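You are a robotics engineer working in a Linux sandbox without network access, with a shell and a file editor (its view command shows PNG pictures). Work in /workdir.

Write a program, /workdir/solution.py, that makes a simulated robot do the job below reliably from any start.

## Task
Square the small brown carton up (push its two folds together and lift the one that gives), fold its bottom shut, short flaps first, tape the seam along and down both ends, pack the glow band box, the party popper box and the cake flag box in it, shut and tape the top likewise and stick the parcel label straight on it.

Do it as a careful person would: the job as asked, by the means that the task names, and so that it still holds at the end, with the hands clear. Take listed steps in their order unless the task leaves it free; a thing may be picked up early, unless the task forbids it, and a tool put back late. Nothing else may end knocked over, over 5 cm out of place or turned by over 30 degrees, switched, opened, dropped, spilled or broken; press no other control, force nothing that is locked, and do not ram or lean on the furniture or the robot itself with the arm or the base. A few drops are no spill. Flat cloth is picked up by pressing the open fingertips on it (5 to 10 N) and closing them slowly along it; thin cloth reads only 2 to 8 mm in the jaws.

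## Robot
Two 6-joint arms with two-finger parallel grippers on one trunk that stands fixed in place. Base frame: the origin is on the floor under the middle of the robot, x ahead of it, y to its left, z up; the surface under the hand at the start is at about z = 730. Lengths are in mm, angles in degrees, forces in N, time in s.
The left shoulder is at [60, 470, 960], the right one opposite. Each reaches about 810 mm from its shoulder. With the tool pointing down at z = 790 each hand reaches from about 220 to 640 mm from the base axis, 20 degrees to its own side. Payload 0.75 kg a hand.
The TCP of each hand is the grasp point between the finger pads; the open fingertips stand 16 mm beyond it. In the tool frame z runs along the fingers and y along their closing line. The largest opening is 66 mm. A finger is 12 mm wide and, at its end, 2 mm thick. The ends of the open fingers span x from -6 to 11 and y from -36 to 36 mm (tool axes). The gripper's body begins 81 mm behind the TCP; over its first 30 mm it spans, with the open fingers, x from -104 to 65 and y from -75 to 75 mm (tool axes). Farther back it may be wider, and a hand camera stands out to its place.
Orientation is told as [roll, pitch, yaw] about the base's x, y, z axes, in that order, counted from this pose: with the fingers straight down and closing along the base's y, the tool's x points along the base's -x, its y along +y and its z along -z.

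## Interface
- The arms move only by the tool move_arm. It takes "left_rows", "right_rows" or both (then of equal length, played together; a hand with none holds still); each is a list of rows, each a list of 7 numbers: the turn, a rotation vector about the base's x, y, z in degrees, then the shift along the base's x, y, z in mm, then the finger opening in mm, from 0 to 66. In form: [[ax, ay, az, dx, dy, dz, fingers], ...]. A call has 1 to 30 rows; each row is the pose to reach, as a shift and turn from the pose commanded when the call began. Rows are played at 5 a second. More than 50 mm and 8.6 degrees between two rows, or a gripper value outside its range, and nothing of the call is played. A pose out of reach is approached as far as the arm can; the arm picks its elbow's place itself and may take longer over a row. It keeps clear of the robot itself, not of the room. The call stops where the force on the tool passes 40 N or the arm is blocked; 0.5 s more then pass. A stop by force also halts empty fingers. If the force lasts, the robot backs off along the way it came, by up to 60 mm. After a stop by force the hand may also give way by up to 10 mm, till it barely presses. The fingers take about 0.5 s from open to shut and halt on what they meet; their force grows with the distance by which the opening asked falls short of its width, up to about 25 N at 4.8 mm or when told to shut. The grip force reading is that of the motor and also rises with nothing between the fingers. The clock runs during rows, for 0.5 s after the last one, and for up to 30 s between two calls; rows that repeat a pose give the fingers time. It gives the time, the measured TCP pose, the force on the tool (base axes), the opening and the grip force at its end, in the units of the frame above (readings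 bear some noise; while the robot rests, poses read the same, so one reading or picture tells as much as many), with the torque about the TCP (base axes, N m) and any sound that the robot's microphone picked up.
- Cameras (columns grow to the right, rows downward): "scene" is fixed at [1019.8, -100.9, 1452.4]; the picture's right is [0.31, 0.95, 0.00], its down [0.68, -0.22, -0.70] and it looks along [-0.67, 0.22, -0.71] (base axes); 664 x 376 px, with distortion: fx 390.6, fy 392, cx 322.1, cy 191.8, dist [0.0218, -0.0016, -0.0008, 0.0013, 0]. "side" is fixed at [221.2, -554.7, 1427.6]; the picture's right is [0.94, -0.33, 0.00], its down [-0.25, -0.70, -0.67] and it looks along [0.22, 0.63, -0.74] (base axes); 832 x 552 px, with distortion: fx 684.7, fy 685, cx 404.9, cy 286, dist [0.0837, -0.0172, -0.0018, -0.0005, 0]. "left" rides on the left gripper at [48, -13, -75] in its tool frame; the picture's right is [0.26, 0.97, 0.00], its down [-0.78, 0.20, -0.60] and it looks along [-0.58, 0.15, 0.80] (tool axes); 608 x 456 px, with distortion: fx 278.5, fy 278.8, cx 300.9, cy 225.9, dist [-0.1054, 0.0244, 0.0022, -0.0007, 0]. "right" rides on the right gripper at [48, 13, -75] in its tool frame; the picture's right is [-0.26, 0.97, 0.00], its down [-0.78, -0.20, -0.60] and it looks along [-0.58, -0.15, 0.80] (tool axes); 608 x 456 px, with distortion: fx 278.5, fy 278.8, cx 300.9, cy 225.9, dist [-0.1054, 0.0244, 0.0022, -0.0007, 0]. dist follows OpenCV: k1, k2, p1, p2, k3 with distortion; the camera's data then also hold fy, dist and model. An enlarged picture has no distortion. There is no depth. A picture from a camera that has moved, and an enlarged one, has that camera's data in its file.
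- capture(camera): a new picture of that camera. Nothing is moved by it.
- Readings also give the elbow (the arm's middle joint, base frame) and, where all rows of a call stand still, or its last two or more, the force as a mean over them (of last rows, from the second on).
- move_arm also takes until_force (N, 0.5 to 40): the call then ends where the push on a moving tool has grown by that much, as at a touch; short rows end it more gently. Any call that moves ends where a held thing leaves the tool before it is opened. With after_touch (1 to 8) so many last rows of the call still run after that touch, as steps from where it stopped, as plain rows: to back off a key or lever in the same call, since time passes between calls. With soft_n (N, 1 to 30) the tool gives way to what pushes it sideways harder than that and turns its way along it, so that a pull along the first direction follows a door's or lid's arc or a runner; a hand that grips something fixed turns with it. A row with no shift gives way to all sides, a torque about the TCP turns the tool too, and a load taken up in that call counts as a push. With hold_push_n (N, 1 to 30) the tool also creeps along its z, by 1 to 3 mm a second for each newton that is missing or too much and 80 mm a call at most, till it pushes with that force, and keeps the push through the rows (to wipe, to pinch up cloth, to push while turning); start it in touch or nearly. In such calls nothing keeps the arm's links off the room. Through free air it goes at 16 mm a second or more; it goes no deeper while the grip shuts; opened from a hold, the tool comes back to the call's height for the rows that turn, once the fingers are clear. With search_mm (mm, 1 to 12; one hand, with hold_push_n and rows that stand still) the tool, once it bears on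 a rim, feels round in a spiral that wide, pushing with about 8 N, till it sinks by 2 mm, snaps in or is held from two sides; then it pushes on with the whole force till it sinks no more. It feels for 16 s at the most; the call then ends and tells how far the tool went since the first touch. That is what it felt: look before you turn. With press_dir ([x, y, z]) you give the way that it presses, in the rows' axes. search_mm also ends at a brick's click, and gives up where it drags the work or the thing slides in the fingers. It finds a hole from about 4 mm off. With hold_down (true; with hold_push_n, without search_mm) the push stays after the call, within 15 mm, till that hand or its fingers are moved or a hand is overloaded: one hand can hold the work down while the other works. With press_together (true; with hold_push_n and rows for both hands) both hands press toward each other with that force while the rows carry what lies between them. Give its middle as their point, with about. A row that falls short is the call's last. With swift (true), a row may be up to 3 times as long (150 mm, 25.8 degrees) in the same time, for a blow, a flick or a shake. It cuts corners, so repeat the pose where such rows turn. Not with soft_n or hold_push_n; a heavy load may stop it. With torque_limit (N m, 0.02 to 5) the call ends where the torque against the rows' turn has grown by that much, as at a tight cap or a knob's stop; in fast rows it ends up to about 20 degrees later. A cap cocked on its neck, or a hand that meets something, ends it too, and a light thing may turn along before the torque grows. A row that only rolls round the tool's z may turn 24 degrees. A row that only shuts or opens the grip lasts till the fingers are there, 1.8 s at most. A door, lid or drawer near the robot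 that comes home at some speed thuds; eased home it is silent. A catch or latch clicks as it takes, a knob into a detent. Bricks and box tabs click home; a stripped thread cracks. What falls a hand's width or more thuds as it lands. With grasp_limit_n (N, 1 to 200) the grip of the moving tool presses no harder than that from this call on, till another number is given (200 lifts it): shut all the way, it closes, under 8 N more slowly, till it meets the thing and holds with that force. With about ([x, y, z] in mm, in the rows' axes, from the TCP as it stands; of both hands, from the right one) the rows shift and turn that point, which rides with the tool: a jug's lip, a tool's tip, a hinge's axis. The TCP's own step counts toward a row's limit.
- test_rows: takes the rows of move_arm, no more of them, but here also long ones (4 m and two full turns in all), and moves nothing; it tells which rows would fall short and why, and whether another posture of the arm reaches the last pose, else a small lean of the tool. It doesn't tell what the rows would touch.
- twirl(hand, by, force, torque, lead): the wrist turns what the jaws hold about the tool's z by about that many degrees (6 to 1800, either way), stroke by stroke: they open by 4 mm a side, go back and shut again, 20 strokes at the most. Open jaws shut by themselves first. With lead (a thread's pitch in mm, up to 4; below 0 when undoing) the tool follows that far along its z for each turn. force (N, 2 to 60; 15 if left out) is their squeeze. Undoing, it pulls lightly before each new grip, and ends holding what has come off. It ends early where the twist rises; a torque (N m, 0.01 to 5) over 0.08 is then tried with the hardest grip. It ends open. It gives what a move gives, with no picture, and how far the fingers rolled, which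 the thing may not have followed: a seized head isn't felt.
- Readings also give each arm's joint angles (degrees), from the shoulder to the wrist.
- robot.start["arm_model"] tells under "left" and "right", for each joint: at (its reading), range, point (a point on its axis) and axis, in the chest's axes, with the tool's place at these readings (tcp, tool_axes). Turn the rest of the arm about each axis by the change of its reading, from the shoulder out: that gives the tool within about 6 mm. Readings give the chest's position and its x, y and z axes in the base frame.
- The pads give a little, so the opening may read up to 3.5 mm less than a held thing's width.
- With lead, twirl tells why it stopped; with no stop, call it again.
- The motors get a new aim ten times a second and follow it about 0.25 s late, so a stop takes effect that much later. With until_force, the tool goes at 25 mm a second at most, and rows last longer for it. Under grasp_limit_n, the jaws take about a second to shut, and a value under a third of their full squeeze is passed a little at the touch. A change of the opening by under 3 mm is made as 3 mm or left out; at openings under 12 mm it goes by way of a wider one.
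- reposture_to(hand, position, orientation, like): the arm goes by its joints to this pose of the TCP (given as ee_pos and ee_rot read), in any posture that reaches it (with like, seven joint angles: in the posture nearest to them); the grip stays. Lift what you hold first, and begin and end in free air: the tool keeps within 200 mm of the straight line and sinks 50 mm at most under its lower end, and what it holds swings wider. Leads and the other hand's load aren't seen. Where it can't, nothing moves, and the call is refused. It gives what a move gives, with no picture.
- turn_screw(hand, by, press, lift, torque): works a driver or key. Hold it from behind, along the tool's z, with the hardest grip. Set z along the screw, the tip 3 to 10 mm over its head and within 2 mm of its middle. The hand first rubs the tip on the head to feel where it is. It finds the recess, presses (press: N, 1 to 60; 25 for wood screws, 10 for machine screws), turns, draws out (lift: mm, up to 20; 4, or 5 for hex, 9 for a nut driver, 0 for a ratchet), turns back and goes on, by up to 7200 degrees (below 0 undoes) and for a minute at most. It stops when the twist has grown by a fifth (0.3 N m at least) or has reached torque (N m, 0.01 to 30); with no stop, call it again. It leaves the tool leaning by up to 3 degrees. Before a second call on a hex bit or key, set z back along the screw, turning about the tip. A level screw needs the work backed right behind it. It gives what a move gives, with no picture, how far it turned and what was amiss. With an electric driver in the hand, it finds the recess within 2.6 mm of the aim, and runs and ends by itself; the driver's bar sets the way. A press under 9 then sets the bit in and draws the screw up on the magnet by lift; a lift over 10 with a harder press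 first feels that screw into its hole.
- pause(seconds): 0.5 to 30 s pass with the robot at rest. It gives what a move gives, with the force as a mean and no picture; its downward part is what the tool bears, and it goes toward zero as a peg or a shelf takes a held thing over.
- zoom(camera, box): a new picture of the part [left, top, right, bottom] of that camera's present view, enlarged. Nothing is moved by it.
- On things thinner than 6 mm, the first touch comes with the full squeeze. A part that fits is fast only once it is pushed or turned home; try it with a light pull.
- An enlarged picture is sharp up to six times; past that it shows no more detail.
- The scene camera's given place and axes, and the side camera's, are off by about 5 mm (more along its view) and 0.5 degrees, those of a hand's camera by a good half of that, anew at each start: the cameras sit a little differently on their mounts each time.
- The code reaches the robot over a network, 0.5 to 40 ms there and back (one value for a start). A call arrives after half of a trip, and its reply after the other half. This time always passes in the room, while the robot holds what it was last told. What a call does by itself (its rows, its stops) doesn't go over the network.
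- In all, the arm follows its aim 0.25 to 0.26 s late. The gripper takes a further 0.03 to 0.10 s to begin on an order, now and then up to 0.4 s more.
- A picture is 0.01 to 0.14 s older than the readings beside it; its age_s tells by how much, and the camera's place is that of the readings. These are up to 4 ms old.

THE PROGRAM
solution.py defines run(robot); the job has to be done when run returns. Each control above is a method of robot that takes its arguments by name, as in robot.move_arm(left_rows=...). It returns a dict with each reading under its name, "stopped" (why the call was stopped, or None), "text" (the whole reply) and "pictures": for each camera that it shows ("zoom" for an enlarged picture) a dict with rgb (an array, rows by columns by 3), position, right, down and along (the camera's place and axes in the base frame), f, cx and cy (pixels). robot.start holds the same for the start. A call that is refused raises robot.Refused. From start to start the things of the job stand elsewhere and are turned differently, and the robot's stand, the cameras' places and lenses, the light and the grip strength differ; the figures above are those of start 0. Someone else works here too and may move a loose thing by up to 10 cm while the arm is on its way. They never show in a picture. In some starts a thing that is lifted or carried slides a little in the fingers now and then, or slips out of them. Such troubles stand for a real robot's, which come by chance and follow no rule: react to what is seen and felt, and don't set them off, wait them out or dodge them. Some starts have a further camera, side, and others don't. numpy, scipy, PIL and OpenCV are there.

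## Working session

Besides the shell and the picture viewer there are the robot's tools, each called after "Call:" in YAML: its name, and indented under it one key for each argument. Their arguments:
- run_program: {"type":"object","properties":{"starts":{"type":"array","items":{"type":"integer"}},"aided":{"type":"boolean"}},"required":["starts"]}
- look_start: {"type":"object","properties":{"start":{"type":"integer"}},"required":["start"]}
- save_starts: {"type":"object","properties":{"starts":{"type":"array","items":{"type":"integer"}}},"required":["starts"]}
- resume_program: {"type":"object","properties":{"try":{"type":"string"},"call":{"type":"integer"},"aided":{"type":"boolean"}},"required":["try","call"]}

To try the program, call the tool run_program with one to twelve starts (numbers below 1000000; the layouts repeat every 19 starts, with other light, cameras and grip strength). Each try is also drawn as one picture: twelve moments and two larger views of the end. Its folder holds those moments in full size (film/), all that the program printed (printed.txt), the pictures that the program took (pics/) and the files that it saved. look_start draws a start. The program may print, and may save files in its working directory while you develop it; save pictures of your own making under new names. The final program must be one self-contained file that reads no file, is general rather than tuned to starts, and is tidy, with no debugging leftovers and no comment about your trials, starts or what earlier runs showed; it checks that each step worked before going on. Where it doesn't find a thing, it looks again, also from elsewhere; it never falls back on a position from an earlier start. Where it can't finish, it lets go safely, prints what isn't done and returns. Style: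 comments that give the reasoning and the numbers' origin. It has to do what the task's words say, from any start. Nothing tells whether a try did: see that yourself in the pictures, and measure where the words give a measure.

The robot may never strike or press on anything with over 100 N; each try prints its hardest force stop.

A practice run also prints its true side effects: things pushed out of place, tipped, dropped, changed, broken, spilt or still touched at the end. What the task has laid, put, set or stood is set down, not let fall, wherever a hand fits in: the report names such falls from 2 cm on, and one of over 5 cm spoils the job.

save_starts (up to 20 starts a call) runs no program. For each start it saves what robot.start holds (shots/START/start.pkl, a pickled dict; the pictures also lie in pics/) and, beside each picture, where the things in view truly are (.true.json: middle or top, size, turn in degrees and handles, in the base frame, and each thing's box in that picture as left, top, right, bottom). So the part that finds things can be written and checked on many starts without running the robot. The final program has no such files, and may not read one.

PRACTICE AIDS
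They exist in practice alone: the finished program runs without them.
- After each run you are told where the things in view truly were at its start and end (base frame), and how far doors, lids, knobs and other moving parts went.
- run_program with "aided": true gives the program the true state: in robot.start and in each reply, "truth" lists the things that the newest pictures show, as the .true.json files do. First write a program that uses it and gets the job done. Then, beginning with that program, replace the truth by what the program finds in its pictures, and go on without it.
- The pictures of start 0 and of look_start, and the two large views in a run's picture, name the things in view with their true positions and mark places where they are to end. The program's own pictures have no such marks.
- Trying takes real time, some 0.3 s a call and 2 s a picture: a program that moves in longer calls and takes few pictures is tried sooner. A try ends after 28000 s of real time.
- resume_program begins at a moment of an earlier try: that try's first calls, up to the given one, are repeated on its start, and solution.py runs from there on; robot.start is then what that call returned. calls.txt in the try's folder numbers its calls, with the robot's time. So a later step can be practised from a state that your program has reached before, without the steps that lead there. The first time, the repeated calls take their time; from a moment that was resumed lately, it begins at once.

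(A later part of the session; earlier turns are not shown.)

```bash
cd /workdir/w; cat room.py
```

```text
# ---------------------------------------------------------------- shapes

class Block:
    """A box: its middle, axes and size."""

    def __init__(self, centre, R, size):
        self.centre, self.R, self.half = vec(*centre), R, vec(*size) / 2

    @property
    def yaw(self):
        return atan2(self.R[1, 0], self.R[0, 0])

    def at(self, point):
        return self.centre + self.R @ vec(*point)

    def part(self, centre, size):
        return Block(self.at(centre), self.R, size)

    def blocks(self):
        return [self]


class Feeder(Block):
    """The label feeder; its x runs from the label's free edge into it."""

    def __init__(self, centre, R):
        super().__init__(centre, R, (118, 120, 75))

    def label(self):
        return self.part((-26, 0, 37.7), (114, 76, .2))

    def blocks(self):
        return [self, self.label()]


class Gun(Block):
    """The tape gun; its x runs from the handle to the nose and its z along the roll's axis."""

    ROLL, ROLLER, WEIGHT = (38, 8.5, 0), (141.5, -50.5, 0), (35, -5, 0)

    def __init__(self, centre, R):
        super().__init__(centre, R, (307, 125, 58))

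    @classmethod
    def held(cls, hang, x, z):
        """The gun in the tool's axes, hanging by that angle about the closing line."""
        return cls((x, -16.5, z), Ry(-hang) @ Rx(180))

    def blocks(self):
        return [self.part((69, 0, 0), (170, 125, 58)), self.part((-88, -17, 0), (132, 22, 32))]

    def balls(self):
        parts = lattice(range(-140, -20, 20), [-17], [0], 15) + lattice([141.5], [-50.5], (-17, 0, 17), 13)
        parts += [(38 + 36 * cos(a), 8.5 + 36 * sin(a), z, 18) for a in range(0, 360, 30) for z in (-10, 10)]
        parts += lattice([131], [-28], (-17, 0, 17), 10) + [(110, -40, -20, 12), (80, -35, -20, 12)]
        return moved(np.array(parts, float), self.centre, self.R)


class Carton:
    """The carton as twelve plates. Its long walls run along u, which points left; v points away from the robot.

    shear is the angle between its walls (2 when flat), upper holds the angles of the left, far, right and near
    flap of the end that is up (or that faces the robot while it lies), and lower is that of the other end's flaps."""

    def __init__(self, place, az, lying=False, shear=90., upper=(0, 0, 0, 0), lower=0.):
        self.place, self.az, self.lying = vec(*place[:2]), az, lying
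        self.shear, self.upper, self.lower = shear, vec(*upper), lower
        self.u, self.v = heading(az), heading(az - 90)
        self.c = vec(*self.place, TABLE + (3.5 + 75 * sin(shear) if lying else 52 if lower else 126))

    def but(self, **changes):
        names = 'place', 'az', 'lying', 'shear', 'upper', 'lower'
        return Carton(**{**{name: getattr(self, name) for name in names}, **changes})

    def blocks(self):
        """Inside it measures 220 x 150 x 101; the card is 3.5 thick and the flaps are 76 long."""
        R, x, y = Rz(self.az - 90) @ Ry(-90 * self.lying), 75 * sin(self.shear), 75 * cos(self.shear)
        corners = np.array([(-x, 110 + y, 0), (x, 110 - y, 0), (x, -110 - y, 0), (-x, y - 110, 0)]) @ R.T
        up, plates = R[:, 2], []
        for k, (a, b) in enumerate(zip(corners, np.roll(corners, -1, 0))):
            along, length, hinge = unit(b - a), norm(b - a), (46.2, 50.3)[k % 2]
            out = np.cross(up, along)
            middle = self.c + (a + b) / 2 + 1.75 * out
            plates.append(Block(middle, np.column_stack([along, out, up]), (length, 3.5, 101)))
            for end, angle in ((up, self.upper[k]), (-up, self.lower)):
                reach = cos(angle) * end - sin(angle) * out
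                axes = np.column_stack([along, np.cross(reach, along), reach])
                plates.append(Block(middle + hinge * end + 38 * reach, axes, (length - 4, 3.5, 76)))
        return plates


def lattice(xs, ys, zs, radius):
    return [(x, y, z, radius) for x in xs for y in ys for z in zs]


# The gripper's body as balls in the tool's axes: rail, both cameras with their brackets, wrist.
BODY = np.array(lattice((-13, 13), np.linspace(-61, 61, 7), [-84], 16) + lattice((-66, -88), (-7, 7), (-101, -119), 16)
                + lattice([60], (-10, 10), [-95], 12) + [(38, 0, -95, 14), (-40, 0, -115, 14)]
                + lattice([0], [0], (-120, -150, -180, -200), 36), float)
FINGER = np.array([ball for z, wide, thick in ((12, 3, 3), (0, 6, 4), (-15, 9, 6), (-32, 12, 9), (-52, 16, 10))
                   for ball in lattice((1 - wide, 1 + wide), [thick], [z], thick)], float)


def moved(balls, p, R):
    return np.c_[p + balls[:, :3] @ R.T, balls[:, 3]]


def arm_balls(h, q, opening=None, load=None):
    """An arm as balls (x, y, z, radius); without an opening the fingers are left out."""
    elbow, wrist, p, R = links(h, q)
    hand = [BODY] + [(FINGER + vec(0, opening / 2, 0, 0)) * vec(1, s, 1, 1) for s in (-1, 1) if opening is not None]
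    hand = np.vstack(hand if load is None else hand + [load])
    return np.vstack([moved(hand, p, R), np.c_[np.linspace(elbow, wrist, 9), np.full(9, 38)]])


def gaps(balls, blocks):
    """For each block its distance from the nearest ball."""
    balls = balls.reshape(-1, 4)
    beyond = np.array([np.abs((balls[:, :3] - b.centre) @ b.R) - b.half for b in blocks])
    return (np.linalg.norm(np.maximum(beyond, 0), axis=2) + np.minimum(beyond.max(2), 0) - balls[:, 3]).min(1)


def apart(a, b):
    return float((cdist(a[:, :3], b[:, :3]) - a[:, 3:] - b[:, 3]).min())


def comfort(h, q):
    """The room left in the joints, in mm or thereabouts. With the wrist over 585 from the shoulder, the
    elbow's friction alone reads as a force of 40 N and stops the arm."""
    return -200. if q is None else min(3 * (margin(q) - 5), 585 - norm(links(h, q)[1] - shoulder(h)), 2 * (abs(q[4]) - 8))


class Traveller(Arms):
    """Arms that find their way between the things of the room."""

    # A high posture on the arm's own side, where the wrist can bend over.
    HUB = vec(20, 0, 115, 0, 30, 0)

    def __init__(self, robot):
        super().__init__(robot)
        self.room = {'table': [Block((500, 0, TABLE - 50), np.eye(3), (1000, 2000, 100))],
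                     'stand': [Block((28, 0, 800), np.eye(3), (300, 1240, 66))],
                     'back of the bench': [Block((800, 0, 860), np.eye(3), (300, 600, 280))]}

    def blocks(self, *without):
        return [block for name, blocks in self.room.items() if name not in without for block in blocks]

    def balls(self, h, q):
        return arm_balls(h, q, self.grip[h] if self.load[h] is not None else 66, self.load[h])

    def ease(self, way, flipped=(), without=('table', 'carton'), blocks=None, fingers=True):
        """The least room that the stops of a way leave, toward things, each other and the joints' limits."""
        least, blocks = 99., self.blocks(*without) if blocks is None else blocks
        for stop in way:
            bodies = []
            for h, (p, R, opening, *_) in stop.items():
                q = solve(h, p, R, h in flipped)
                least = min(least, comfort(h, q))
                if q is not None:
                    bodies.append(arm_balls(h, q, opening if fingers else None))
            if bodies:
                least = min(least, gaps(np.vstack(bodies), blocks).min(), apart(*bodies) if len(bodies) > 1 else 99)
        return least

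    def route(self, h, goal, other, pace):
        """Joint postures from here to the goal that keep 20 mm off all things, or as far off as the ends do."""
        start, blocks = self.aim[h], self.blocks()
        ends = [self.balls(h, q) for q in (start, goal)]
        wanted = np.minimum(gaps(np.array(ends), blocks), 20) - 1.5
        wanted_other = min(20, *(apart(end, other) for end in ends)) - 1.5

        def raised(q, by):
            p, R = forward(h, q)
            return inverse(h, p + by, R, q)

        def detours():
            yield []
            hub = np.r_[self.HUB[:3], (start[3:] + goal[3:]) / 2]
            for by in (50 * Z, 110 * Z, 110 * Z - 60 * SIGN[h] * Y, 180 * Z - 60 * SIGN[h] * Y):
                first, last = raised(start, by), raised(goal, by)
                yield from ([first], [last], [first, last], [first, hub, last])
            chance = np.random.default_rng(0)
            for _ in range(150):
                yield [q + chance.normal(0, 1, 6) * vec(12, 12, 15, 15, 8, 20) for q in (start, (start + goal) / 2, goal)]

        for stations in detours():
            if all(margin(q) > 5 and q[4] * goal[4] > 0 and comfort(h, q) > 0 for q in stations):
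                path = [start]
                for q in stations + [goal]:
                    path += list(np.linspace(path[-1], q, int(np.abs(q - path[-1]).max() / pace) + 2)[1:])
                fine = np.array([self.balls(h, (a + b) / 2) for a, b in zip(path, path[1:])] + [self.balls(h, q) for q in path])
                if (gaps(fine, blocks) > wanted).all() and apart(fine.reshape(-1, 4), other) > wanted_other:
        return None

    def travel(self, goals, openings=None):
        """Bring one arm or both to joint postures."""
        bent = [h for h in goals if goals[h][4] * self.aim[h][4] < 0]
        if bent:
            hubs = {h: np.r_[self.HUB[:3], goals[h][3], 30 * np.sign(self.aim[h][4]), goals[h][5]] for h in bent}
            self.travel(hubs)
            for h in bent:
                self.jump(h, hubs[h] * vec(1, 1, 1, 1, -1, 1))
        for tries_left in (2, 1, 0):
            try:
                return self.play(self.journey(goals, {**self.grip, **(openings or {})}))
            except Stopped:
                if not tries_left:
                    raise

    def journey(self, goals, openings):
        pace = 7 if all(self.load[h] is None for h in goals) else 5
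        for order in itertools.permutations(goals):
            at, paths = dict(self.aim), {}
            for h in order:
                paths[h] = self.route(h, goals[h], self.balls(OTHER[h], at[OTHER[h]]), pace)
                at[h] = goals[h]
            if all(path is not None for path in paths.values()):
                break
        else:
            raise Trouble('there is no free way for the arms')
        for h in goals:
            self.trim[h] = np.zeros(6)
        lengths = [len(paths[h]) for h in order]
        for delay in (0, lengths[0] // 2, lengths[0]):
            rows = [{h: paths[h][np.clip(k - delay * n, 0, lengths[n] - 1)] for n, h in enumerate(order)}
                    for k in range(1, max(lengths[0], lengths[-1] + delay) + 1)]
            if len(order) == 1 or all(apart(*(self.balls(h, q) for h, q in row.items())) > 20 for row in rows):
                break
        return [{h: (q, openings[h] if 2 * k >= len(rows) else self.grip[h], np.zeros(6)) for h, q in row.items()}
                for k, row in enumerate(rows, 1)]

    def approach(self, stop, flipped=()):
        """Travel to a stop of a way."""
        goals = {h: solve(h, *stop[h][:2], h in flipped) for h in stop}
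        for h, q in goals.items():
            if q is None or margin(q - self.offset[h]) < 2:
                raise Trouble(f'the {h} arm does not reach {np.round(stop[h][0])}')
        self.travel(goals, {h: stop[h][2] for h in stop})
```

```bash
cd /workdir/w; cat eye.py; cat vz.py; cat dev2.py; cat mk2.sh
```

```text
# ---------------------------------------------------------------- cameras

# Outline of the open fingers in the left hand camera's picture; the right one is its mirror image.
FINGERS = [[(0, 148), (218, 131), (224, 170), (88, 456), (0, 456)],
           [(376, 200), (395, 178), (608, 278), (608, 456), (410, 456)]]


def rotation(M):
    """The rotation nearest to a matrix of rounded numbers."""
    U, _, V = np.linalg.svd(M)
    return U @ V


class View:
    """A picture with its camera: place p, axes R (right, down, along) and lens."""

    def __init__(self, name, picture, readings):
        self.name, self.rgb, self.readings = name, picture['rgb'], readings
        self.p = np.array(picture['position'], float)
        self.R = rotation(np.column_stack([picture[axis] for axis in ('right', 'down', 'along')]))
        self.focal = vec(picture['f'], picture.get('fy', picture['f']))
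        self.centre = vec(picture['cx'], picture['cy'])
        self.dist = np.array(picture.get('dist', np.zeros(5)), float)
        self.free = np.ones(self.rgb.shape[:2], np.uint8)
        if name in HANDS:
            for outline in FINGERS:
                cv2.fillPoly(self.free, [np.int32([(x if name == 'left' else 604 - x, y) for x, y in outline])], 0)
            self.free[148:, -5:] = 0

    def bend(self, flat):
        """Lens distortion, as in OpenCV."""
        k1, k2, p1, p2, k3 = self.dist
        x, y = flat[..., 0], flat[..., 1]
        r = x * x + y * y
        radial = 1 + r * (k1 + r * (k2 + r * k3))
        return np.stack([x * radial + 2 * p1 * x * y + p2 * (r + 2 * x * x),
                         y * radial + p1 * (r + 2 * y * y) + 2 * p2 * x * y], -1)

    def project(self, points):
        """Pixels of points; those behind the camera land far outside the picture."""
        local = (points - self.p) @ self.R
        flat = np.clip(local[..., :2] / np.maximum(local[..., 2:], 1e-3), -2.5, 2.5)
        return self.bend(flat) * self.focal + self.centre

    def flatten(self, pixels):
        """Pixels as points of the ideal picture plane at distance 1."""
        flat = bent = (np.asarray(pixels, float) - self.centre) / self.focal
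        for _ in range(12):
            flat = flat + bent - self.bend(flat)
        return flat

    def rays(self, pixels):
        flat = self.flatten(pixels)
        return np.concatenate([flat, np.ones_like(flat[..., :1])], -1) @ self.R.T

    def hide(self, balls):
        """Leave out what lies behind these balls (x, y, z, radius)."""
        for pixel, local, radius in zip(self.project(balls[:, :3]), (balls[:, :3] - self.p) @ self.R, balls[:, 3] + 6):
            if local[2] > radius and norm(local) < 2.2 * local[2]:
                cv2.circle(self.free, np.int32(pixel), int(self.focal[0] * radius * norm(local) / local[2] ** 2) + 1, 0, -1)

    def on_level(self, pixels, z):
        rays = self.rays(pixels)
        return self.p + rays * ((z - self.p[2]) / rays[..., 2:])


class Rig:
    """Where the hand cameras truly are: joint offsets (6), mount shift (3) and mount turn (3) for each arm."""

    # Expected size of these errors: the readings lie 2 to 6 degrees off, mostly at the wrist,
    # and a hand camera about 3 mm and 0.3 degrees.
    SPREAD = vec(.5, .5, .7, 2, 2, 2, 1.8, 1.8, 1.8, .2, .2, .2)
    # What such a model leaves unexplained in a single picture (mm, degrees).
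    SLACK = vec(.6, .6, .6, .08, .08, .08)

    def __init__(self, views):
        self.mount, self.error = {}, {h: np.zeros(12) for h in HANDS}
        for view in views:
            p, R = forward(view.name, view.readings[view.name])
            self.mount[view.name] = (view.p - p) @ R, R.T @ view.R

    def camera(self, h, reading, error):
        p, R = forward(h, reading + error[:6])
        return p + R @ (self.mount[h][0] + error[6:9]), R @ turn(error[9:]) @ self.mount[h][1]

    def place(self, view):
        view.p, view.R = self.camera(view.name, view.readings[view.name], self.error[view.name])
        return view

    def misfit(self, view, error):
        p, R = self.camera(view.name, view.readings[view.name], error)
        return np.r_[view.p - p, rotvec(view.R @ R.T)] / self.SLACK

    def fit(self, views):
        """Bundle adjustment on features of the room. Returns the number of sightings that agree, per hand."""
        point, shot, flat = feature_tracks(views)
        count, focal = len(views), views[0].focal[0]
        for round_, blur in enumerate([30, 20, 20, 10, 10, 5, 5, 3, 3, 2, 1.5, 1, 1, .7, .7, .7]):
            p, R = np.array([v.p for v in views])[shot], np.array([v.R for v in views])[shot]
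            if round_ in (0, 2, 4, 6):
                points = triangulate(point, p, np.einsum('nij,nj->ni', R, np.c_[flat, np.ones(len(flat))]))
            arm = points[point] - p
            local = np.einsum('nji,nj->ni', R, arm)
            ahead = local[:, 2] > 60
            depth = np.where(ahead, local[:, 2], 1e3)[:, None]
            miss = (local[:, :2] / depth - flat) * focal
            size = np.linalg.norm(miss, axis=1)
            weight = (ahead / np.hypot(1, size / blur) / max(.5, blur / 2))[:, None]
            by_local = np.concatenate([np.tile(np.eye(2), (len(flat), 1, 1)), -(local[:, :2] / depth)[:, :, None]], 2)
            by_point = np.einsum('nij,nkj->nik', by_local * (focal * weight / depth)[:, :, None], R)
            by_camera = np.concatenate([-by_point, np.radians(np.cross(by_point, arm[:, None]))], 2)
            A, B, miss = blocks(by_camera, shot, count), blocks(by_point, point, len(points)), (miss * weight).ravel()

            # The points are eliminated (Schur complement); cameras and arm errors remain.
            own = np.zeros((len(points), 3, 3))
            np.add.at(own, point, np.einsum('nij,nik->njk', by_point, by_point))
            own += np.eye(3) * (1e-3 * (round_ < 6) * np.trace(own, axis1=1, axis2=2)[:, None, None] + 1e-6)
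            loose, both = blocks(np.linalg.inv(own), np.arange(len(points)), len(points)), A.T @ B
            ties, tied = self.ties(views)
            normal, slope = ties.T @ ties, ties.T @ tied
            normal[:6 * count, :6 * count] += (A.T @ A - both @ loose @ both.T).toarray()
            slope[:6 * count] += A.T @ miss - both @ (loose @ (B.T @ miss))
            step = -np.linalg.solve(normal, slope)
            points -= (loose @ (B.T @ miss + both.T @ step[:6 * count])).reshape(-1, 3)
            for view, move in zip(views, step[:6 * count].reshape(-1, 6)):
                view.p, view.R = view.p + move[:3], turn(move[3:]) @ view.R
            for h, change in zip(HANDS, step[6 * count:].reshape(2, 12)):
                self.error[h] = self.error[h] + change
        names = np.array([v.name for v in views])[shot]
        return {h: int((ahead & (size < 1) & (names == h)).sum()) for h in HANDS}

    def ties(self, views):
        """Linearised residuals that tie each camera to its arm, and the arm errors to zero."""
        n = 6 * len(views)
        ties, tied = np.zeros((n + 24, n + 24)), np.zeros(n + 24)
        for k, view in enumerate(views):
            rows, first, error = slice(6 * k, 6 * k + 6), n + 12 * HANDS.index(view.name), self.error[view.name]
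            tied[rows] = self.misfit(view, error)
            ties[rows, rows] = np.diag(1 / self.SLACK)
            ties[rows, first:first + 12] = np.transpose([self.misfit(view, error + d) - tied[rows] for d in np.eye(12) * .01]) / .01
        ties[n:, n:] = np.diag(1 / np.tile(self.SPREAD, 2))
        tied[n:] = ties[n:, n:] @ np.concatenate([self.error[h] for h in HANDS])
        return ties, tied


def blocks(values, columns, count):
    """A sparse matrix with one of the given blocks in each block row."""
    rows, width = values.shape[1:]
    return sparse.bsr_matrix((values, columns, np.arange(len(values) + 1)), (rows * len(values), width * count)).tocsr()


def triangulate(point, origins, rays):
    """Where the rays of each point meet; parallel rays give a point across the room."""
    rays = rays / np.linalg.norm(rays, axis=1, keepdims=True)
    across = np.eye(3) - rays[:, :, None] * rays[:, None]
    A, b = np.zeros((point.max() + 1, 3, 3)), np.zeros((point.max() + 1, 3))
    np.add.at(A, point, across + 3e-4 * np.eye(3))
    np.add.at(b, point, np.einsum('nij,nj->ni', across, origins) + 3e-4 * (origins + 2500 * rays))
    return np.linalg.solve(A, b[:, :, None])[:, :, 0]


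def feature_tracks(views):
    """SIFT features seen in three pictures or more: for each sighting its track, picture and ideal place."""
    sift, flats, looks = cv2.SIFT_create(1800, contrastThreshold=.012, enable_precise_upscale=True), [], []
    for view in views:
        keys, look = sift.detectAndCompute(cv2.cvtColor(view.rgb, cv2.COLOR_RGB2GRAY), view.free)
        flats.append(view.flatten([key.pt for key in keys]))
        looks.append(np.sqrt(look / (look.sum(1, keepdims=True) + 1e-6)))
    first, pairs = np.cumsum([0] + [len(f) for f in flats]), []
    for i in range(len(views)):
        for j in range(i):
            apart = 1 - looks[i] @ looks[j].T
            each, mate = np.arange(len(apart)), apart.argmin(1)
            best, mutual = apart[each, mate], apart.argmin(0)[mate] == each
            apart[each, mate] = 9
            clear = np.flatnonzero(mutual & (best < .62 * apart.min(1)))
            if len(clear) >= 14:
                agree = cv2.findEssentialMat(flats[i][clear], flats[j][mate[clear]], np.eye(3), cv2.RANSAC, .999, 1 / 280)[1]
                if agree is not None and agree.sum() >= 12:
                    pairs += [(first[i] + k, first[j] + mate[k]) for k in clear[agree.ravel() > 0]]
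    if not pairs:
        raise Trouble('the hand cameras show nothing to calibrate on')
    graph = sparse.coo_matrix((np.ones(len(pairs)), tuple(np.transpose(pairs))), (first[-1], first[-1]))
    track, shot = connected_components(graph, directed=False)[1], np.repeat(np.arange(len(views)), np.diff(first))
    sightings = np.bincount(track)
    pictures = np.bincount(np.unique(track * len(views) + shot) // len(views))
    good = ((sightings >= 3) & (pictures == sightings))[track]
    return np.unique(track[good], return_inverse=True)[1], shot[good], np.concatenate(flats)[good]
"""offline vision tools"""
import pickle,glob,time,sys,os
for f in('core','room','eye','find','job'):
    if os.path.exists(f'/workdir/w/{f}.py'): exec(compile(open(f'/workdir/w/{f}.py').read(),f+'.py','exec'))
_s=open('/workdir/w/dev2.py').read(); exec(_s[_s.index('def F('):_s.index('class Spy')]); exec(_s[_s.index('def live('):_s.index('REAL=')])
np.set_printoptions(precision=2,suppress=True,linewidth=170)
class Run:
    def __init__(s,d):
        s.d=d if os.path.exists(d) else glob.glob(f'/workdir/runs/{d}')[0]; D=pickle.load(open(s.d+'/state.pkl','rb')); s.D=D; s.name=os.path.basename(s.d)
        s.fits=live(D['fits']); s.shots={x['index']:x for x in live(D['shots'])}
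        s.pics=[p for p in sorted(glob.glob(s.d+'/pics/*.png'),key=lambda p:int(os.path.basename(p).split('_')[0])) if not os.path.basename(p).startswith('000')]
    def view(s,i):
        v=object.__new__(View); v.__dict__.update(s.shots[i]); v.free=cv2.imdecode(v.free,0); v.rgb=cv2.imread(s.pics[i-1])[...,::-1].copy(); v.maps={}
        assert v.name in s.pics[i-1]
        if v.state['step']==0 and i<=26:
            E=s.D['states'][1][2]['offset']; o=OTHER[v.name]; q=v.readings[o]+E[o]
            v.hide(arm_balls(o,q,66)); v.hide(np.c_[np.linspace(shoulder(o),links(o,q)[0],9),np.full(9,45)])
        return v
    def views(s,f): return [s.view(i) for i in f['views']]
def runs(pat): return [Run(d) for d in sorted(glob.glob(f'/workdir/runs/{pat}')) if os.path.exists(d+'/state.pkl')]
def show(ims,cols,w=None,out='m1'):
    if w: ims=[cv2.resize(i,(w,int(i.shape[0]*w/i.shape[1])),interpolation=cv2.INTER_AREA if w<i.shape[1] else cv2.INTER_CUBIC) for i in ims]
    ims=[i if i.ndim==3 else np.dstack([i]*3) for i in ims]; H=max(i.shape[0] for i in ims); W=max(i.shape[1] for i in ims)
    ims=[np.pad(np.clip(i,0,255).astype(np.uint8),((0,H-i.shape[0]),(0,W-i.shape[1]),(0,0))) for i in ims]; ims+=[ims[0]*0]*(-len(ims)%cols)
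    cv2.imwrite(f'/workdir/w/{out}.png',np.vstack([np.hstack(ims[k:k+cols]) for k in range(0,len(ims),cols)])[...,::-1])


# ================= development harness (not part of the final program)
import pickle, os, sys, time, copy, traceback
_log=open('log.txt','w') if os.getcwd().startswith('/workdir/runs') else sys.stdout
def log(*a): _log.write(' '.join(str(x) for x in a)+'\n'); _log.flush()
def F(v,n=0): return str(np.round(np.asarray(v,float),n).tolist()).replace('.0,',',').replace('.0]',']').replace(', ',',')
class Spy:
    def __init__(s,robot): s.robot=robot; s.Refused=robot.Refused; s.start=robot.start; s.n=0; s.tr={}; s.fresh={}; s.shots=0; s.t0=time.time(); s.take(robot.start)
    def take(s,r):
        s.new={t['name'].replace('small brown ',''):t for t in r.get('truth',[])}
        for k,t in s.new.items():
            o=s.tr.get(k)
            if o and 'carton' not in k and 'size' in t and norm(vec(*t['centre'])-o['centre'])>25 and not any(v is not None for v in P.load.values()): log(f'#{s.n}   moved',k,o['centre'],t['centre'],t['yaw'])
        s.tr.update(s.new)
    def __getattr__(s,name):
        def call(**a):
            r=getattr(s.robot,name)(**a); s.n+=1; s.take(r)
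            if name in('capture','zoom'): s.shots+=1; return r
            if r['stopped']: log(f'#{s.n} STOPPED',r['stopped'][:90])
            f=sys._getframe(1)
            while f and f.f_code.co_name in('call','play','move','go','shift','<lambda>'): f=f.f_back
            s.where=f'{f.f_code.co_name}:{f.f_lineno}'
            return r
        return call
FITS=[]; TRACE=open('trace.txt','w') if _log is not sys.stdout else open(os.devnull,'w')
_play=Arms.play
def play(self,rows,**k):
    n=len(self.heard); before=dict(self.sent),{h:self.reading(h) for h in HANDS}
    try:
        _play(self,rows,**k)
        for h in rows[0]: LAGS.append(dict(h=h,where=S.where,step=P.step,sent=self.sent[h],read=self.reading(h),sense=self.sense[h],aim=self.aim[h],trim=self.trim[h],push=self.push[h],load=self.load[h] is not None,sent0=before[0][h],read0=before[1][h],rows=np.array([r[h][0] for r in rows[-4:]]),n=len(rows)))
    finally:
        L=self.last; TRACE.write(f"#{S.n} {S.where} "+' '.join(f"{h[0]} p={F(self.pose(h)[0])} e={F(self.error(h),1)} F={F(L[h+'_contact_force'])} w={L[h+'_width']}" for h in rows[0])+' '+' '.join(self.heard[n:])+'\n'); TRACE.flush()
Arms.play=play
_picture=Watcher.picture
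def picture(self,h):
    v=_picture(self,h); v.truth=S.new; v.index=S.shots; v.call=S.n; v.state=dict(step=P.step,tool={k:self.pose(k) for k in HANDS},width={k:self.width(k) for k in HANDS},room=copy.copy(self.room)); SHOTS.append(v); return v
Watcher.picture=picture; SHOTS=[]
def bare(v):
    d=dict(v.__dict__); d.pop('rgb'); d['free']=cv2.imencode('.png',d['free'])[1]; return {k:x for k,x in d.items() if not k.startswith('_')}
def plain(o):
    if isinstance(o,(Block,Carton,Rig)): return ('obj',type(o).__name__,plain(o.__dict__))
    if isinstance(o,dict): return {k:plain(v) for k,v in o.items()}
    if isinstance(o,(list,tuple)): return type(o)(plain(v) for v in o)
    return o
def live(o):
    if isinstance(o,tuple) and len(o)==3 and isinstance(o[0],str) and o[0]=='obj': x=object.__new__(globals()[o[1]]); x.__dict__.update(live(o[2])); return x
    if isinstance(o,dict): return {k:live(v) for k,v in o.items()}
    if isinstance(o,(list,tuple)): return type(o)(live(v) for v in o)
    return o
def true_thing(name,T):
    t=T.get({'tape gun':'red tape gun'}.get(name,name))
    if not t: return None
    if name=='tape gun': return Gun(t['centre'],Rz(t['yaw']))
    if name=='label feeder':
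        return Feeder(vec(*t['centre'][:2],776.5),Rz(t['yaw']+90))
    return Block(t['centre'],Rz(t['yaw']),t['size'])
def true_carton(T,guess):
    t=T.get('carton')
    if not t: return None
    az=guess.az+wrap(t['yaw']-guess.az,180); c=vec(*t['centre']); u,v=heading(az),heading(az-90)
    a=[T[k]['now'] for k in('carton right wall','carton left wall') if k in T]+[180-T[k]['now'] for k in('carton back wall',) if k in T]; a=a[0] if a else guess.shear
    if t['tilt']<45 or t['tilt']>135:
        lower=guess.lower; g=guess.but(lying=True,az=az,shear=a if not lower else 90.,place=c-(75*cos(a)*u if not lower else 0))
    else:
        s=np.sign((guess.c-c)@v); e=1 if s>0 else -1; own=heading(t['yaw']+180)
        g=guess.but(lying=False,az=az,place=c+s*(1.75+75*sin(a))*v-75*cos(a)*own,shear=a if (own@u)*s>0 else 180-a)
    up=list(guess.upper); ends='top' if guess.lower else 'bottom'
    for k,f in T.items():
        if k.endswith(ends+' flap') and not g.lying:
            d=vec(*f['centre'])-g.c; short='left' in k or 'right' in k
            up[(0 if d@u>0 else 2) if short else (1 if d@v>0 else 3)]=f['now']
    return g.but(upper=up)
def true_held(T,pose):
    t=T.get('red tape gun')
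    if not t: return None
    p,R=pose; c=(t['centre']-p)@R; d=(vec(*t['centre'])-t['handles'][0])@R
    return Gun.held(atan2(d[2],d[0]),c[0],c[2])
def merged(views):
    T={}
    for v in views: T.update(v.truth)
    return T
def tell(o):
    if o is None: return 'None'
    if isinstance(o,Carton): return f"{F(o.place,1)} az {o.az:.1f} sh {o.shear:.0f} {F(o.upper)}"
    if abs(o.R[2,2])<.9: return f"{F(o.centre,1)} hang {atan2(o.R[2,0],o.R[0,0]):.1f}"
    return f"{F(o.centre,1)} yaw {o.yaw:.1f}"
REAL={k:globals().get(k) for k in('find_things','fit_carton','fit_thing','stays','fit_held_gun')}
USE=set()
def record(kind,views,guess,true,*args,name=''):
    FITS.append(plain(dict(kind=kind,name=name,views=[v.index for v in views],guess=guess,true=true,step=P.step,call=S.n,pose=P.pose('right'))))
    got=None
    if REAL[kind] and not DRY:
        t=time.time(); got=REAL[kind](*args); t=time.time()-t
    log(f'#{S.n} {name or kind[4:]}','true',tell(true),*(['| seen',tell(got),f'{t:.1f}s'] if REAL[kind] and not DRY else ['| expected',tell(guess)]))
    return got if kind in USE and not DRY else true
def fit_carton(views,guess): return record('fit_carton',views,guess,guess if DRY else true_carton(merged(views[-2:]),guess),views,guess)
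def fit_thing(name,views,guess): return record('fit_thing',views,guess,guess if DRY else true_thing(name,merged(views[-1:])),name,views,guess,name=name)
def fit_held_gun(views,pose,guess): return record('fit_held_gun',views,guess,guess if DRY else true_held(merged(views),pose),views,pose,guess)
def stays(name,view,thing):
    t=true_thing(name,view.truth); ok=DRY or t is None or norm(t.centre-thing.centre)<6
    FITS.append(plain(dict(kind='stays',name=name,views=[view.index],guess=thing,true=t,step=P.step,call=S.n)))
    got=REAL['stays'](name,view,thing) if REAL['stays'] and not DRY else ok
    if not(ok and got): log(f'#{S.n} stays',name,ok,got)
    return got if 'stays' in USE else ok
def find_things(views):
    T=S.tr; out={k:true_thing(k,T) for k in(*BOXES,'tape gun','label feeder','order board','tape gun board')}
    out['carton']=true_carton(T,Carton((400,0),90.,True,2.)); g=out['glow band box']
    if out['tape gun'] is None: out['tape gun']=Gun(vec(*g.at((59.5,-120,0))[:2],768),g.R)
    if out['tape gun board'] is None: out['tape gun board']=Block(vec(*g.at((60.5,-90,0))[:2],734.5),g.R,(350,240,9))
    g=out['party popper box']
    if out['label feeder'] is None: out['label feeder']=Feeder(vec(*g.at((0,141,0))[:2],776.5),g.R@Rz(90))
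    if out['order board'] is None: out['order board']=Block(vec(*g.at((0,40,0))[:2],734.5),g.R,(160,340,9))
    FITS.append(plain(dict(kind='find_things',views=[v.index for v in views],true=out)))
    pass
    if REAL['find_things'] and not DRY:
        got=REAL['find_things'](views)
        for k in out: log('  ',k,tell(out[k]),'| seen',tell(got.get(k)))
        if 'find_things' in USE: return got
    return out
DRY=False; RESUME=None; UNTIL=99; STATES={}
KEYS={}; LAGS=[]
def dump(): pickle.dump(KEYS,open('keys.pkl','wb')); pickle.dump(dict(lags=LAGS,states=STATES,fits=FITS,shots=plain([bare(v) for v in SHOTS])),open('state.pkl','wb'))
def run(robot):
    global P,S
    P=Packer.__new__(Packer); P.load={}; S=Spy(robot); S.where=''; Packer.__init__(P,S); first=0
    if robot.start['clock']>1:
        import glob
        key=lambda r:np.r_[r['left_joint angles'],r['right_joint angles']]
        for f in sorted(glob.glob('/workdir/runs/*/keys.pkl'))[::-1]:
            c=[(np.abs(q-key(robot.start)).max()+abs(t-robot.start['clock'])/20,k) for k,(t,q) in pickle.load(open(f,'rb')).items()]
            if min(c)[0]<1.5 and os.path.dirname(f)!=os.getcwd() and (not RESUME or any(r in f for r in RESUME)): break
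        else: log('no state'); return
        d=pickle.load(open(f.replace('keys','state'),'rb'))['states']; first=min(c)[1]; log('resumed',f,first,round(min(c)[0],2))
        S.n,S.tr,state=d[first]; P.__dict__.update(live(state)); STATES.update({k:v for k,v in d.items() if k<first})
        KEYS.update({k:v for k,v in pickle.load(open(f,'rb')).items() if k<first})
    try:
        for k,(name,step) in list(enumerate(P.steps()))[first:UNTIL]:
            P.step=k; STATES[k]=copy.deepcopy((S.n,S.tr,plain({a:b for a,b in P.__dict__.items() if a not in('robot','last')})))
            KEYS[k]=(P.last['clock'],np.r_[P.last['left_joint angles'],P.last['right_joint angles']])
            log(f'== {k} {name} at call {S.n}, {time.time()-S.t0:.0f}s'); step()
            if not DRY: dump()
        STATES[k+1]=copy.deepcopy((S.n,S.tr,plain({a:b for a,b in P.__dict__.items() if a not in('robot','last')})))
        KEYS[k+1]=(P.last['clock'],np.r_[P.last['left_joint angles'],P.last['right_joint angles']])
        log(f'== done at call {S.n}, {time.time()-S.t0:.0f}s')
    except Exception as e: log('FAILED',f'#{S.n}',repr(e),[f'{f.name}:{f.lineno}' for f in traceback.extract_tb(e.__traceback__)][1:]) if not isinstance(e,Stopped) else log('FAILED',f'#{S.n}',[f'{f.name}:{f.lineno}' for f in traceback.extract_tb(e.__traceback__)][1:])
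    if not DRY: dump()
#!/bin/sh
# w/mk2.sh 'python line' : dev build
cd /workdir; cat w/core.py w/room.py w/eye.py $(ls w/find.py 2>/dev/null) w/job.py w/dev2.py > solution.py; echo "$1" >> solution.py; python3 -c "import ast;ast.parse(open('solution.py').read())"
```

```bash
cd /workdir/w; sed -n 1,380p job.py
```

```text
# ---------------------------------------------------------------- looking

BOXES = {'glow band box': (180, 36, 36), 'party popper box': (110, 52, 42), 'cake flag box': (95, 50, 32)}
TOUR = [(-11, -25, 115, 22, 78, -130), (-12, -13, 135, 91, 60, -125), (-13, -9, 126, 76, 57, -33),
        (30, 10, 110, 35, 55, -45), (32, 23, 64, 12, 81, -111), (5, 5, 100, 0, 72, 0), (48, 0, 95, -12, 62, -20),
        (74, -8, 100, -33, 72, -4), (68, -15, 130, -89, 41, 41), (47, 24, 59, -10, 83, 91),
        (75, -12, 119, -42, 83, 116), (43, 39, 64, -22, 106, 98), (40, 15, 100, -5, 50, 60)]


class Watcher(Traveller):
    """Arms that look at things with their hand cameras."""

    def __init__(self, robot):
        super().__init__(robot)
        self.rig, self.things, self.carton = None, {}, None

    def picture(self, h):
        view = View(h, self.robot.capture(camera=h)['pictures'][h], {k: self.reading(k) for k in HANDS})
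        if self.rig:
            self.rig.place(view)
            other, elbow = OTHER[h], links(OTHER[h], self.joints(OTHER[h]))[0]
            view.hide(arm_balls(other, self.joints(other), self.width(other), self.load[other]))
            view.hide(np.c_[np.linspace(shoulder(other), elbow, 9), np.full(9, 45)])
        return view

    def calibrate(self):
        self.room['unseen'] = [Block((500, 0, TABLE + 50), np.eye(3), (1000, 2000, 100))]
        views = []
        for q in TOUR:
            self.travel(dict.fromkeys(HANDS, vec(*q)), dict.fromkeys(HANDS, 66))
            if not views:
                for h in HANDS:
                    self.jump(h, self.aim[h] + 1)
            views += [self.picture(h) for h in HANDS]
        self.rig = Rig(views[:2])
        if min(self.rig.fit(views).values()) < 300:
            raise Trouble('the hand cameras could not be calibrated')
        for h in HANDS:
            self.correct(h, self.rig.error[h][:6])
        self.travel(dict.fromkeys(HANDS, vec(30, 10, 100, 20, 55, -45)))
        self.gauge()
        for name, thing in find_things(views).items():
            self.note(name, thing)
        del self.room['unseen']

    def note(self, name, thing):
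        self.things[name] = thing
        self.room[name] = thing.blocks()
        if name == 'carton':
            self.carton = thing

    def station(self, h, target, distance, bearing, slope):
        """A pose whose camera sees the target clear of the fingers, from that bearing and that far off the
        vertical. What is out of reach is looked at from nearer to the robot."""
        for nearer in range(0, 200, 20):
            for turned in (0, 15, -15, 30, -30):
                offset = distance * (sin(slope) * heading(bearing + turned) + cos(slope) * Z) - nearer * unit(vec(1, 0, .3))
                bearing_, slope_ = atan2(offset[1], offset[0]), np.degrees(np.arccos(offset[2] / norm(offset)))
                R = lean(bearing_ + 180, slope_ - 21) if slope > 30 else \
                    turn(np.cross(Z, unit(offset)) * 57.3 - np.cross(Z, heading(bearing + turned)) * 21) @ lean(bearing + turned + 180, 0)
                stop = (target + offset - R @ self.rig.mount[h][0], R, 66)
                q = solve(h, *stop[:2])
                if comfort(h, q) > 12 and q[4] > 15 and self.ease([{h: stop}], without=()) > 25:
                    return stop
        raise Trouble(f'the {h} hand finds no place to look from')

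    def watch(self, stations):
        self.approach(stations)
        self.play([{h: (self.aim[h], 66, np.zeros(6)) for h in stations}])
        return [self.picture(h) for h in stations]

    def see_carton(self, hands=HANDS, steep=False, **expected):
        guess, views = self.carton.but(**expected), []
        self.note('carton', guess)
        target = vec(*guess.place, guess.c[2] + 10)
        for bearing, slope in [(20, 31)] * steep + [(25, 48), (-25, 48), (0, 35)]:
            views += self.watch({h: self.station(h, target, 420, 90 * SIDE[h] + bearing, slope) for h in hands})
            carton = fit_carton(views, guess) if len(views) > 1 else None
            if carton:
                self.note('carton', carton)
                return views
        raise Trouble('the carton is not to be seen as it should be')

    def see(self, name, h, bearing):
        guess, views = self.things[name], []
        for distance, turned, slope in ((300, 0, 21), (380, 40, 30), (380, -40, 30)):
            views += self.watch({h: self.station(h, guess.centre, distance, bearing + turned, slope)})
            thing = fit_thing(name, views, guess)
            if thing:
                self.note(name, thing)
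                return thing
        raise Trouble(f'the {name} is not to be seen')

    def still_there(self, name, h):
        return stays(name, self.picture(h), self.things[name])


# ---------------------------------------------------------------- the job

# Where the carton stands for folding, taping and packing: both hands reach all round it there.
SPOT = vec(350, 0, 0)


def drag_stop(carton, height):
    """Open fingertips of both hands over the flat carton, which is 9 and 13 mm high there."""
    c = vec(*carton.place, TABLE + height)
    return {'left': (*tip(c + 135 * carton.u + 9 * Z, lean(carton.az + 180, 0)), 50),
            'right': (*tip(c - 115 * carton.u + 13 * Z, lean(carton.az, 0)), 50)}


class Squaring:
    """The hands' poses while the carton is pushed open from its present shear and slides to the right."""

    CORNER = (-5, 0, 16)

    def __init__(self, carton, slide):
        self.carton, self.slide, self.felt = carton, slide, {h: np.zeros(3) for h in HANDS}

    def fold(self, shear):
        """The left fold, which stays on the table."""
        carton = self.carton
        gone = np.diff(np.interp([carton.shear, shear], [15, 75], [0, self.slide]))[0]
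        return vec(*carton.place, TABLE) + (110 + 75 * cos(carton.shear) - gone) * carton.u

    def notch(self, shear):
        return self.fold(shear) - (220 + 150 * cos(shear)) * self.carton.u + 150 * sin(shear) * Z

    def left(self, shear, gap=-2., up=1., force=0., down=0.):
        u, tilt = self.carton.u, np.interp(shear, [45, 100], [20, 60])
        place = self.fold(shear) + (gap + 3.5 * sin(shear)) * u + (12 * sin(tilt) + up) * Z + self.felt['left']
        push = -force * cos(min(shear, 45)) * u - down * Z
        return {'left': (*tip(place, lean(self.carton.az + 180, tilt), self.CORNER), 50, push)}

    def right(self, shear, gap=-2., up=1., force=0., slant=None):
        u, slant = self.carton.u, min(shear, 45) if slant is None else slant
        place = self.notch(shear) - gap * u + up * Z + self.felt['right']
        R = lean(self.carton.az, np.interp(shear, [104, 140], [22, 4]))
        return {'right': (*tip(place, R, self.CORNER), 50, force * (cos(slant) * u - sin(slant) * Z))}

    def both(self, shear, gap=-2., up=1., force=0.):
        return {**self.left(shear, gap, up, force), **self.right(shear, gap, up, force)}

    def result(self):
        return self.carton.but(place=self.fold(90) - 110 * self.carton.u, shear=90.)


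def clamp_stop(c, az, rolled, hold, gap, force=0., up=0.):
    """Flat fingertips against both ends of the carton, which has been rolled away from the robot by that angle."""
    M, stop = Rz(az - 90) @ Ry(rolled), {}
    for h, s in SIDE.items():
        place = c + M @ vec(hold[0], s * (113.7 + gap), hold[1]) + up * Z
        stop[h] = (*tip(place, M @ Ry(-45) @ lean(-90 * s, 80), (-4, 0, 16)), 50, -s * force * heading(az))
    return stop


def flap_hand(h, az, tilt, folded, far=False):
    """A hand that leans in over an end of the carton, turned with a long flap: the way out across that flap,
    the tool's axes, and the side of the finger that is outside."""
    out = heading(az - 90) * (1 if far else -1)
    R = turn(np.cross(out, Z) * folded) @ lean(az + 90 + 90 * SIDE[h], tilt)
    return out, R, np.sign(R[:, 1] @ out)


def hold_stop(carton, up=0., force=0., tilt=20.):
    """The left hand's open fingertips on both long flaps, one on each side of the seam."""
    return {'left': (*tip(carton.c + 80 * carton.u + (52 + up) * Z, lean(carton.az + 180, tilt), (7, 0, 16)), 66, -force * Z)}


def gun_grasp(gun, raised=0.):
    """The upright tool on the gun's handle, which has been raised by that angle about the gun's nose."""
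    nose = gun.centre + gun.R @ vec(150, -18, -29)
    return nose + gun.R @ Ry(raised) @ vec(-206, 0, 24), gun.R @ DOWN @ Rz(180)


def reachable_gun(gun):
    """The gun, turned about its grip by as little as keeps the last joint off its stop during the lift.
    Jaws that close askew by that much turn the gun with them."""
    for twist in (0, 3, -3, 6, -6, 9, -9, 12, -12):
        grip = gun_grasp(gun)[0]
        turned = Gun(grip + Rz(twist) @ (gun.centre - grip), Rz(twist) @ gun.R)
        way = [solve('right', *gun_grasp(turned, raised)) for raised in (0, 40, 70)]
        if min(margin(q) for q in way) > 5.5 and way[0][5] * way[-1][5] > 0:
            return turned
    raise Trouble('the tape gun is out of reach')


def gun_stop(held, roller, az, slope, force=(0, 0, 0)):
    """The tool pose that puts the gun's roller at a place, bound for az, with the handle raised by slope."""
    ahead = heading(az)
    x, y = -cos(slope) * ahead - sin(slope) * Z, cos(slope) * Z - sin(slope) * ahead
    R = np.column_stack([x, y, np.cross(x, y)]) @ held.R.T
    p = roller - R @ held.at(Gun.ROLLER)
    return {'right': (p, R, 0, wrench(vec(*force), roller - p) + wrench(3.5 * Z, R @ held.at(Gun.WEIGHT)))}


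def label_stop(edge, az, grasp, along=0., up=0., opening=34, pitch=25., back=0.):
    """The left fingertips by the label's free edge; the label runs toward az. grasp holds the hand's heading
    from that direction and its roll. The pads pitch about the label's cross axis only, as its edge can't twist."""
    R = turn(heading(az + 90) * pitch) @ lean(az + grasp[0], 90, grasp[1])
    return {'left': (*tip(edge + along * heading(az) + up * Z - back * heading(az + grasp[0]), R), opening)}


def dab_stop(place, up, force=0.):
    return {'right': (*tip(place + up * Z, lean(90, 20), (7, 0, 16)), 0, -force * Z)}


class Packer(Watcher):
    PEEL = ((15, 6), (15, 16), (12, 35), (5, 60), (-10, 90), (-20, 120))
    LAY = ((27, 90), (27, 60), (27, 45), (22, 35), (17, 22), (15, 10), (14, 4))
    # For each box: the hand, its place in the carton (along u and v), the tool's tilt toward the robot and
    # toward the hand's own side, and how far its middle lies ahead of the TCP.
    PACKING = {'glow band box': ('right', 0, 44, 20, 10, 0), 'party popper box': ('left', 53, -23, -10, 4, -28),
               'cake flag box': ('left', -60, -23, -10, 20, 30)}

    def __init__(self, robot):
        super().__init__(robot)
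        self.gun_home = self.held_gun = None

    def steps(self):
        return [('looking round', self.calibrate), ('squaring the carton', self.square),
                ('standing it bottom up', self.stand_up),
                ('folding the short bottom flaps', self.fold_short), ('shutting the bottom', self.shut),
                ('taping the bottom', self.tape_half), ('turning it round', self.turn_round),
                ('taping the rest of the bottom', self.tape_half), ('turning it over', self.turn_over),
                ('spreading the top flaps', self.spread),
                *((f'packing the {name}', lambda name=name: self.pack(name)) for name in BOXES),
                ('folding the short top flaps', self.fold_short), ('shutting the top', self.shut),
                ('taping the top', self.tape_half), ('turning it round', self.turn_round),
                ('taping the rest of the top', self.tape_half), ('sticking the label on', self.label)]

    # ------------------------------------------------------------ squaring

    def squaring_room(self, plan):
        carton, done = plan.carton, plan.result()
        way = [plan.both(carton.shear, 7)] + [plan.both(a) for a in (20, 45, 60, 75, 90) if a > carton.shear]
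        rim = np.array(lattice((-127, 0, 127), (-185, -90, 90, 185), [0], 0), float)
        sheet = gaps(moved(rim, vec(*carton.place, TABLE + 4), Rz(carton.az - 90)), self.blocks('table', 'carton')).min()
        return min(self.ease(way + [plan.right(135), plan.left(90, 12, 8), plan.left(90, 20, 40)]), sheet if carton.shear < 15 else 99,
                   self.ease([clamp_stop(done.c, done.az, 0, (-12, 35), 15)], HANDS) + 4)

    def best_squaring(self, cartons):
        def merit(plan):
            far = norm(plan.carton.place - self.carton.place) + abs(plan.carton.az - self.carton.az)
            askew = norm(plan.result().place - (370, -10)) + 3 * abs(plan.carton.az - 88) + plan.slide
            return min(self.squaring_room(plan), 20) - far / 100 - askew / 25
        return max((Squaring(carton, slide) for carton in cartons for slide in (100, 120, 140)), key=merit)

    def drag(self, goal):
        start = self.carton
        between = [start.but(place=start.place + k * (goal.place - start.place), az=start.az + k * (goal.az - start.az))
                   for k in (.25, .5, .75, 1)]
        self.approach(drag_stop(start, 40))
        self.move([drag_stop(start, 12), drag_stop(start, -6)], step=10)
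        pressed = {h: self.error(h) for h in HANDS}
        self.move([drag_stop(carton, -6) for carton in between], step=10)
        behind = {h: (self.error(h) - pressed[h]) * (X + Y) for h in HANDS}
        self.move([{h: (self.goal(h)[0] - behind[h],) for h in HANDS}, drag_stop(goal, 4), drag_stop(goal, 50)], step=12)
        self.see_carton(place=goal.place, az=goal.az)

    def square(self):
        self.see_carton()
        for attempt in range(8):
            if self.carton.shear < 15:
                goal = self.best_squaring(self.carton.but(place=(x, y), az=az) for x in range(300, 461, 32)
                                          for y in range(-20, 61, 20) for az in range(60, 121, 12))
                for size in (1, .5):
                    near = itertools.product((0, -16 * size, 16 * size), (0, -10 * size, 10 * size), (0, -6 * size, 6 * size))
                    goal = self.best_squaring(goal.carton.but(place=goal.carton.place + (x, y), az=goal.carton.az + az)
                                              for x, y, az in near)
                for _ in range(3):
                    if self.squaring_room(self.best_squaring([self.carton])) > min(12, self.squaring_room(goal) - 3):
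                        break
                    self.drag(goal.carton)
            self.push_open(self.best_squaring([self.carton]), (3.1, 2.2, 3.8, 1.4)[attempt % 4])
            if self.carton.shear > 78:
                return
        raise Trouble('the carton does not stay open')

    def pinch_folds(self, plan, height):
        u = plan.carton.u
        self.move([plan.both(2, 7, 14), {**plan.left(2, 7, -3.5), **plan.right(2, 7, -4.2)}], step=8)
        plan.felt = {h: (self.error(h)[2] - 3.5) * Z + (9 + self.error('left') @ u) * u for h in HANDS}
        asked = height - 1.5
        for _ in range(5):
            self.move([{**plan.left(2, up=-1, down=4), **plan.right(2, gap, asked)} for gap in (10, -5)], step=3)
            plan.felt['right'] += (3 + self.error('right') @ u) * u
            self.move([{**plan.left(2, -2, -1, 9, 6), **plan.right(2, -2, asked, 15)}], step=3)
            miss = asked + self.error('right')[2] - height
            if abs(miss) < 1.2:
                break
            asked -= np.clip(.7 * miss, -1.5, 1.5)
        self.move([{**plan.left(a, -2, -1, force, 6), **plan.right(a, -2, asked, 20)} for a, force in ((4, 12), (10, 14))], step=4)

    def push_open(self, plan, height):
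        start, u = plan.carton.shear, plan.carton.u
        self.approach(plan.both(start, 7, 40))
        if start < 15:
            self.pinch_folds(plan, height)
        else:
            self.move([plan.both(start, 12, 4), plan.both(start, 7), plan.both(start, force=3), plan.both(start, force=8)], step=4)
        at = max(start, 10)
        for angles in ((15, 20), (25, 30, 35, 40, 45), (50, 55, 60, 65, 70), (75, 80, 85, 90)):
            if at < 50 and (self.error('right') - self.error('left')) @ u > 7:
                self.move([plan.both(at, 4, 10), plan.both(at, 7, 60)], step=15)
                self.see_carton()
                return
            way = [plan.both(a, force=np.interp(a, [15, 45, 75], [20, 12, 8])) for a in angles if a > at]
            if way:
                self.move(way, step=4 if angles[0] < 20 else 8)
                at = angles[-1]
        self.move([plan.right(95, force=10, slant=60), plan.right(104, force=19, slant=85)], step=8)
        self.move([plan.left(90, 12, 8), plan.left(90, 54, 175)], step=20)
        self.move([plan.right(a, force=force, slant=90) for a, force in ((108, 18), (112, 15), (118, 12), (126, 10), (135, 9))], step=5)
        self.move([plan.right(a, force=force, slant=90) for a, force in ((130, 7), (120, 6), (110, 5), (100, 3), (92, 1))]
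                  + [plan.right(85, up=16), plan.right(80, up=60)], step=8)
        self.see_carton(place=plan.result().place, shear=88.)

    # ------------------------------------------------------------ turning the carton

    def roll(self, goal, hold, height):
        """Lift the carton between flat fingertips and roll it a quarter turn away from the robot."""
        start = self.carton

        def at(k, z, gap=0., force=14., up=0.):
            place = start.place + k * (goal.place - start.place)
            return clamp_stop(vec(*place, z), start.az + k * (goal.az - start.az), 90 * k, hold, gap, force, up)

        low, end = start.c[2], goal.c[2]
        self.approach(at(0, low, 25, 0, 60), flipped=HANDS)
        self.move([at(0, low, 15, 0)])
        self.settle(*HANDS)
        self.move([at(0, low)], step=4)
        self.move([at(k, height) for k in np.linspace(0, 1, 15)] + [at(1, end + 15)], step=20)
        self.move([at(1, end - 1), at(1, end - 1, 0, 0), at(1, end, 15, 0)], step=4)
        self.move([at(1, end, 35, 0, 30), at(1, end, 45, 0, 110)])
        self.carton = goal
        self.see_carton()

    def stand_up(self):
        self.roll(Carton(SPOT - 15 * X, 81.), (-12, 35), 915)

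    def turn_over(self):
        self.roll(Carton((470, 10), 90., lying=True, lower=90.), (-48, 12), 895)
        start, goal = self.carton, Carton(SPOT + 10 * X, 85., lower=90.)

        def at(k, opening, lift=0., back=0., up=0.):
            M = Rz(start.az + k * (goal.az - start.az) - 90) @ Ry(90 * k)
            c = vec(*(start.place + k * (goal.place - start.place)), TABLE + lift + 78.5 * cos(90 * k) + 52 * sin(90 * k))
            R = M @ lean(0, 59)
            return {h: (c + M @ vec(-110, s * 111.7, 20) - back * R[:, 2] + up * Z, R, opening) for h, s in SIDE.items()}

        self.approach(at(0, 40, back=55, up=30))
        self.move([at(0, 40, back=50), at(0, 40)], step=12)
        self.settle(*HANDS)
        self.move([at(0, 0), at(0, 0), at(0, 0)], grasp_limit_n=200)
        self.move([at(k, 0, 18) for k in np.linspace(0, 1, 13)], step=15)
        self.move([at(1, 0, -1)], step=5)
        self.move([at(1, 40, -1)] * 3 + [at(1, 40, up=50)], step=15)
        self.carton = goal
        self.see_carton()

    def shove(self, place, by):
        """Slide and turn the shut carton between the pads of two fingers. Both hands reach it only
        while the line between them lies within 45 degrees of the robot's y."""
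        def at(c, line, out, force=0., up=0.):
            stop = {}
            for h, s in SIDE.items():
                side, pad = s * heading(line), (1, s * 33, 16)
                R = tool(-sin(33) * side - cos(33) * Z, heading(line))
                stop[h] = (*tip(c + out * side + (32 + up) * Z, R, pad), 66, wrench(-force * side, R @ pad))
            return stop

        for _ in range(6):
            start = self.carton
            quarters = int(np.ceil(((42 if by >= 0 else 48) - start.az) / 90))
            line, half = start.az + 90 * quarters, (113.5, 78.5)[quarters % 2]
            part, end = np.clip(by, min(0, 45 - line), max(0, 135 - line)), vec(*place[:2], start.c[2])
            self.approach(at(start.c, line, half + 15, 0, 40))
```

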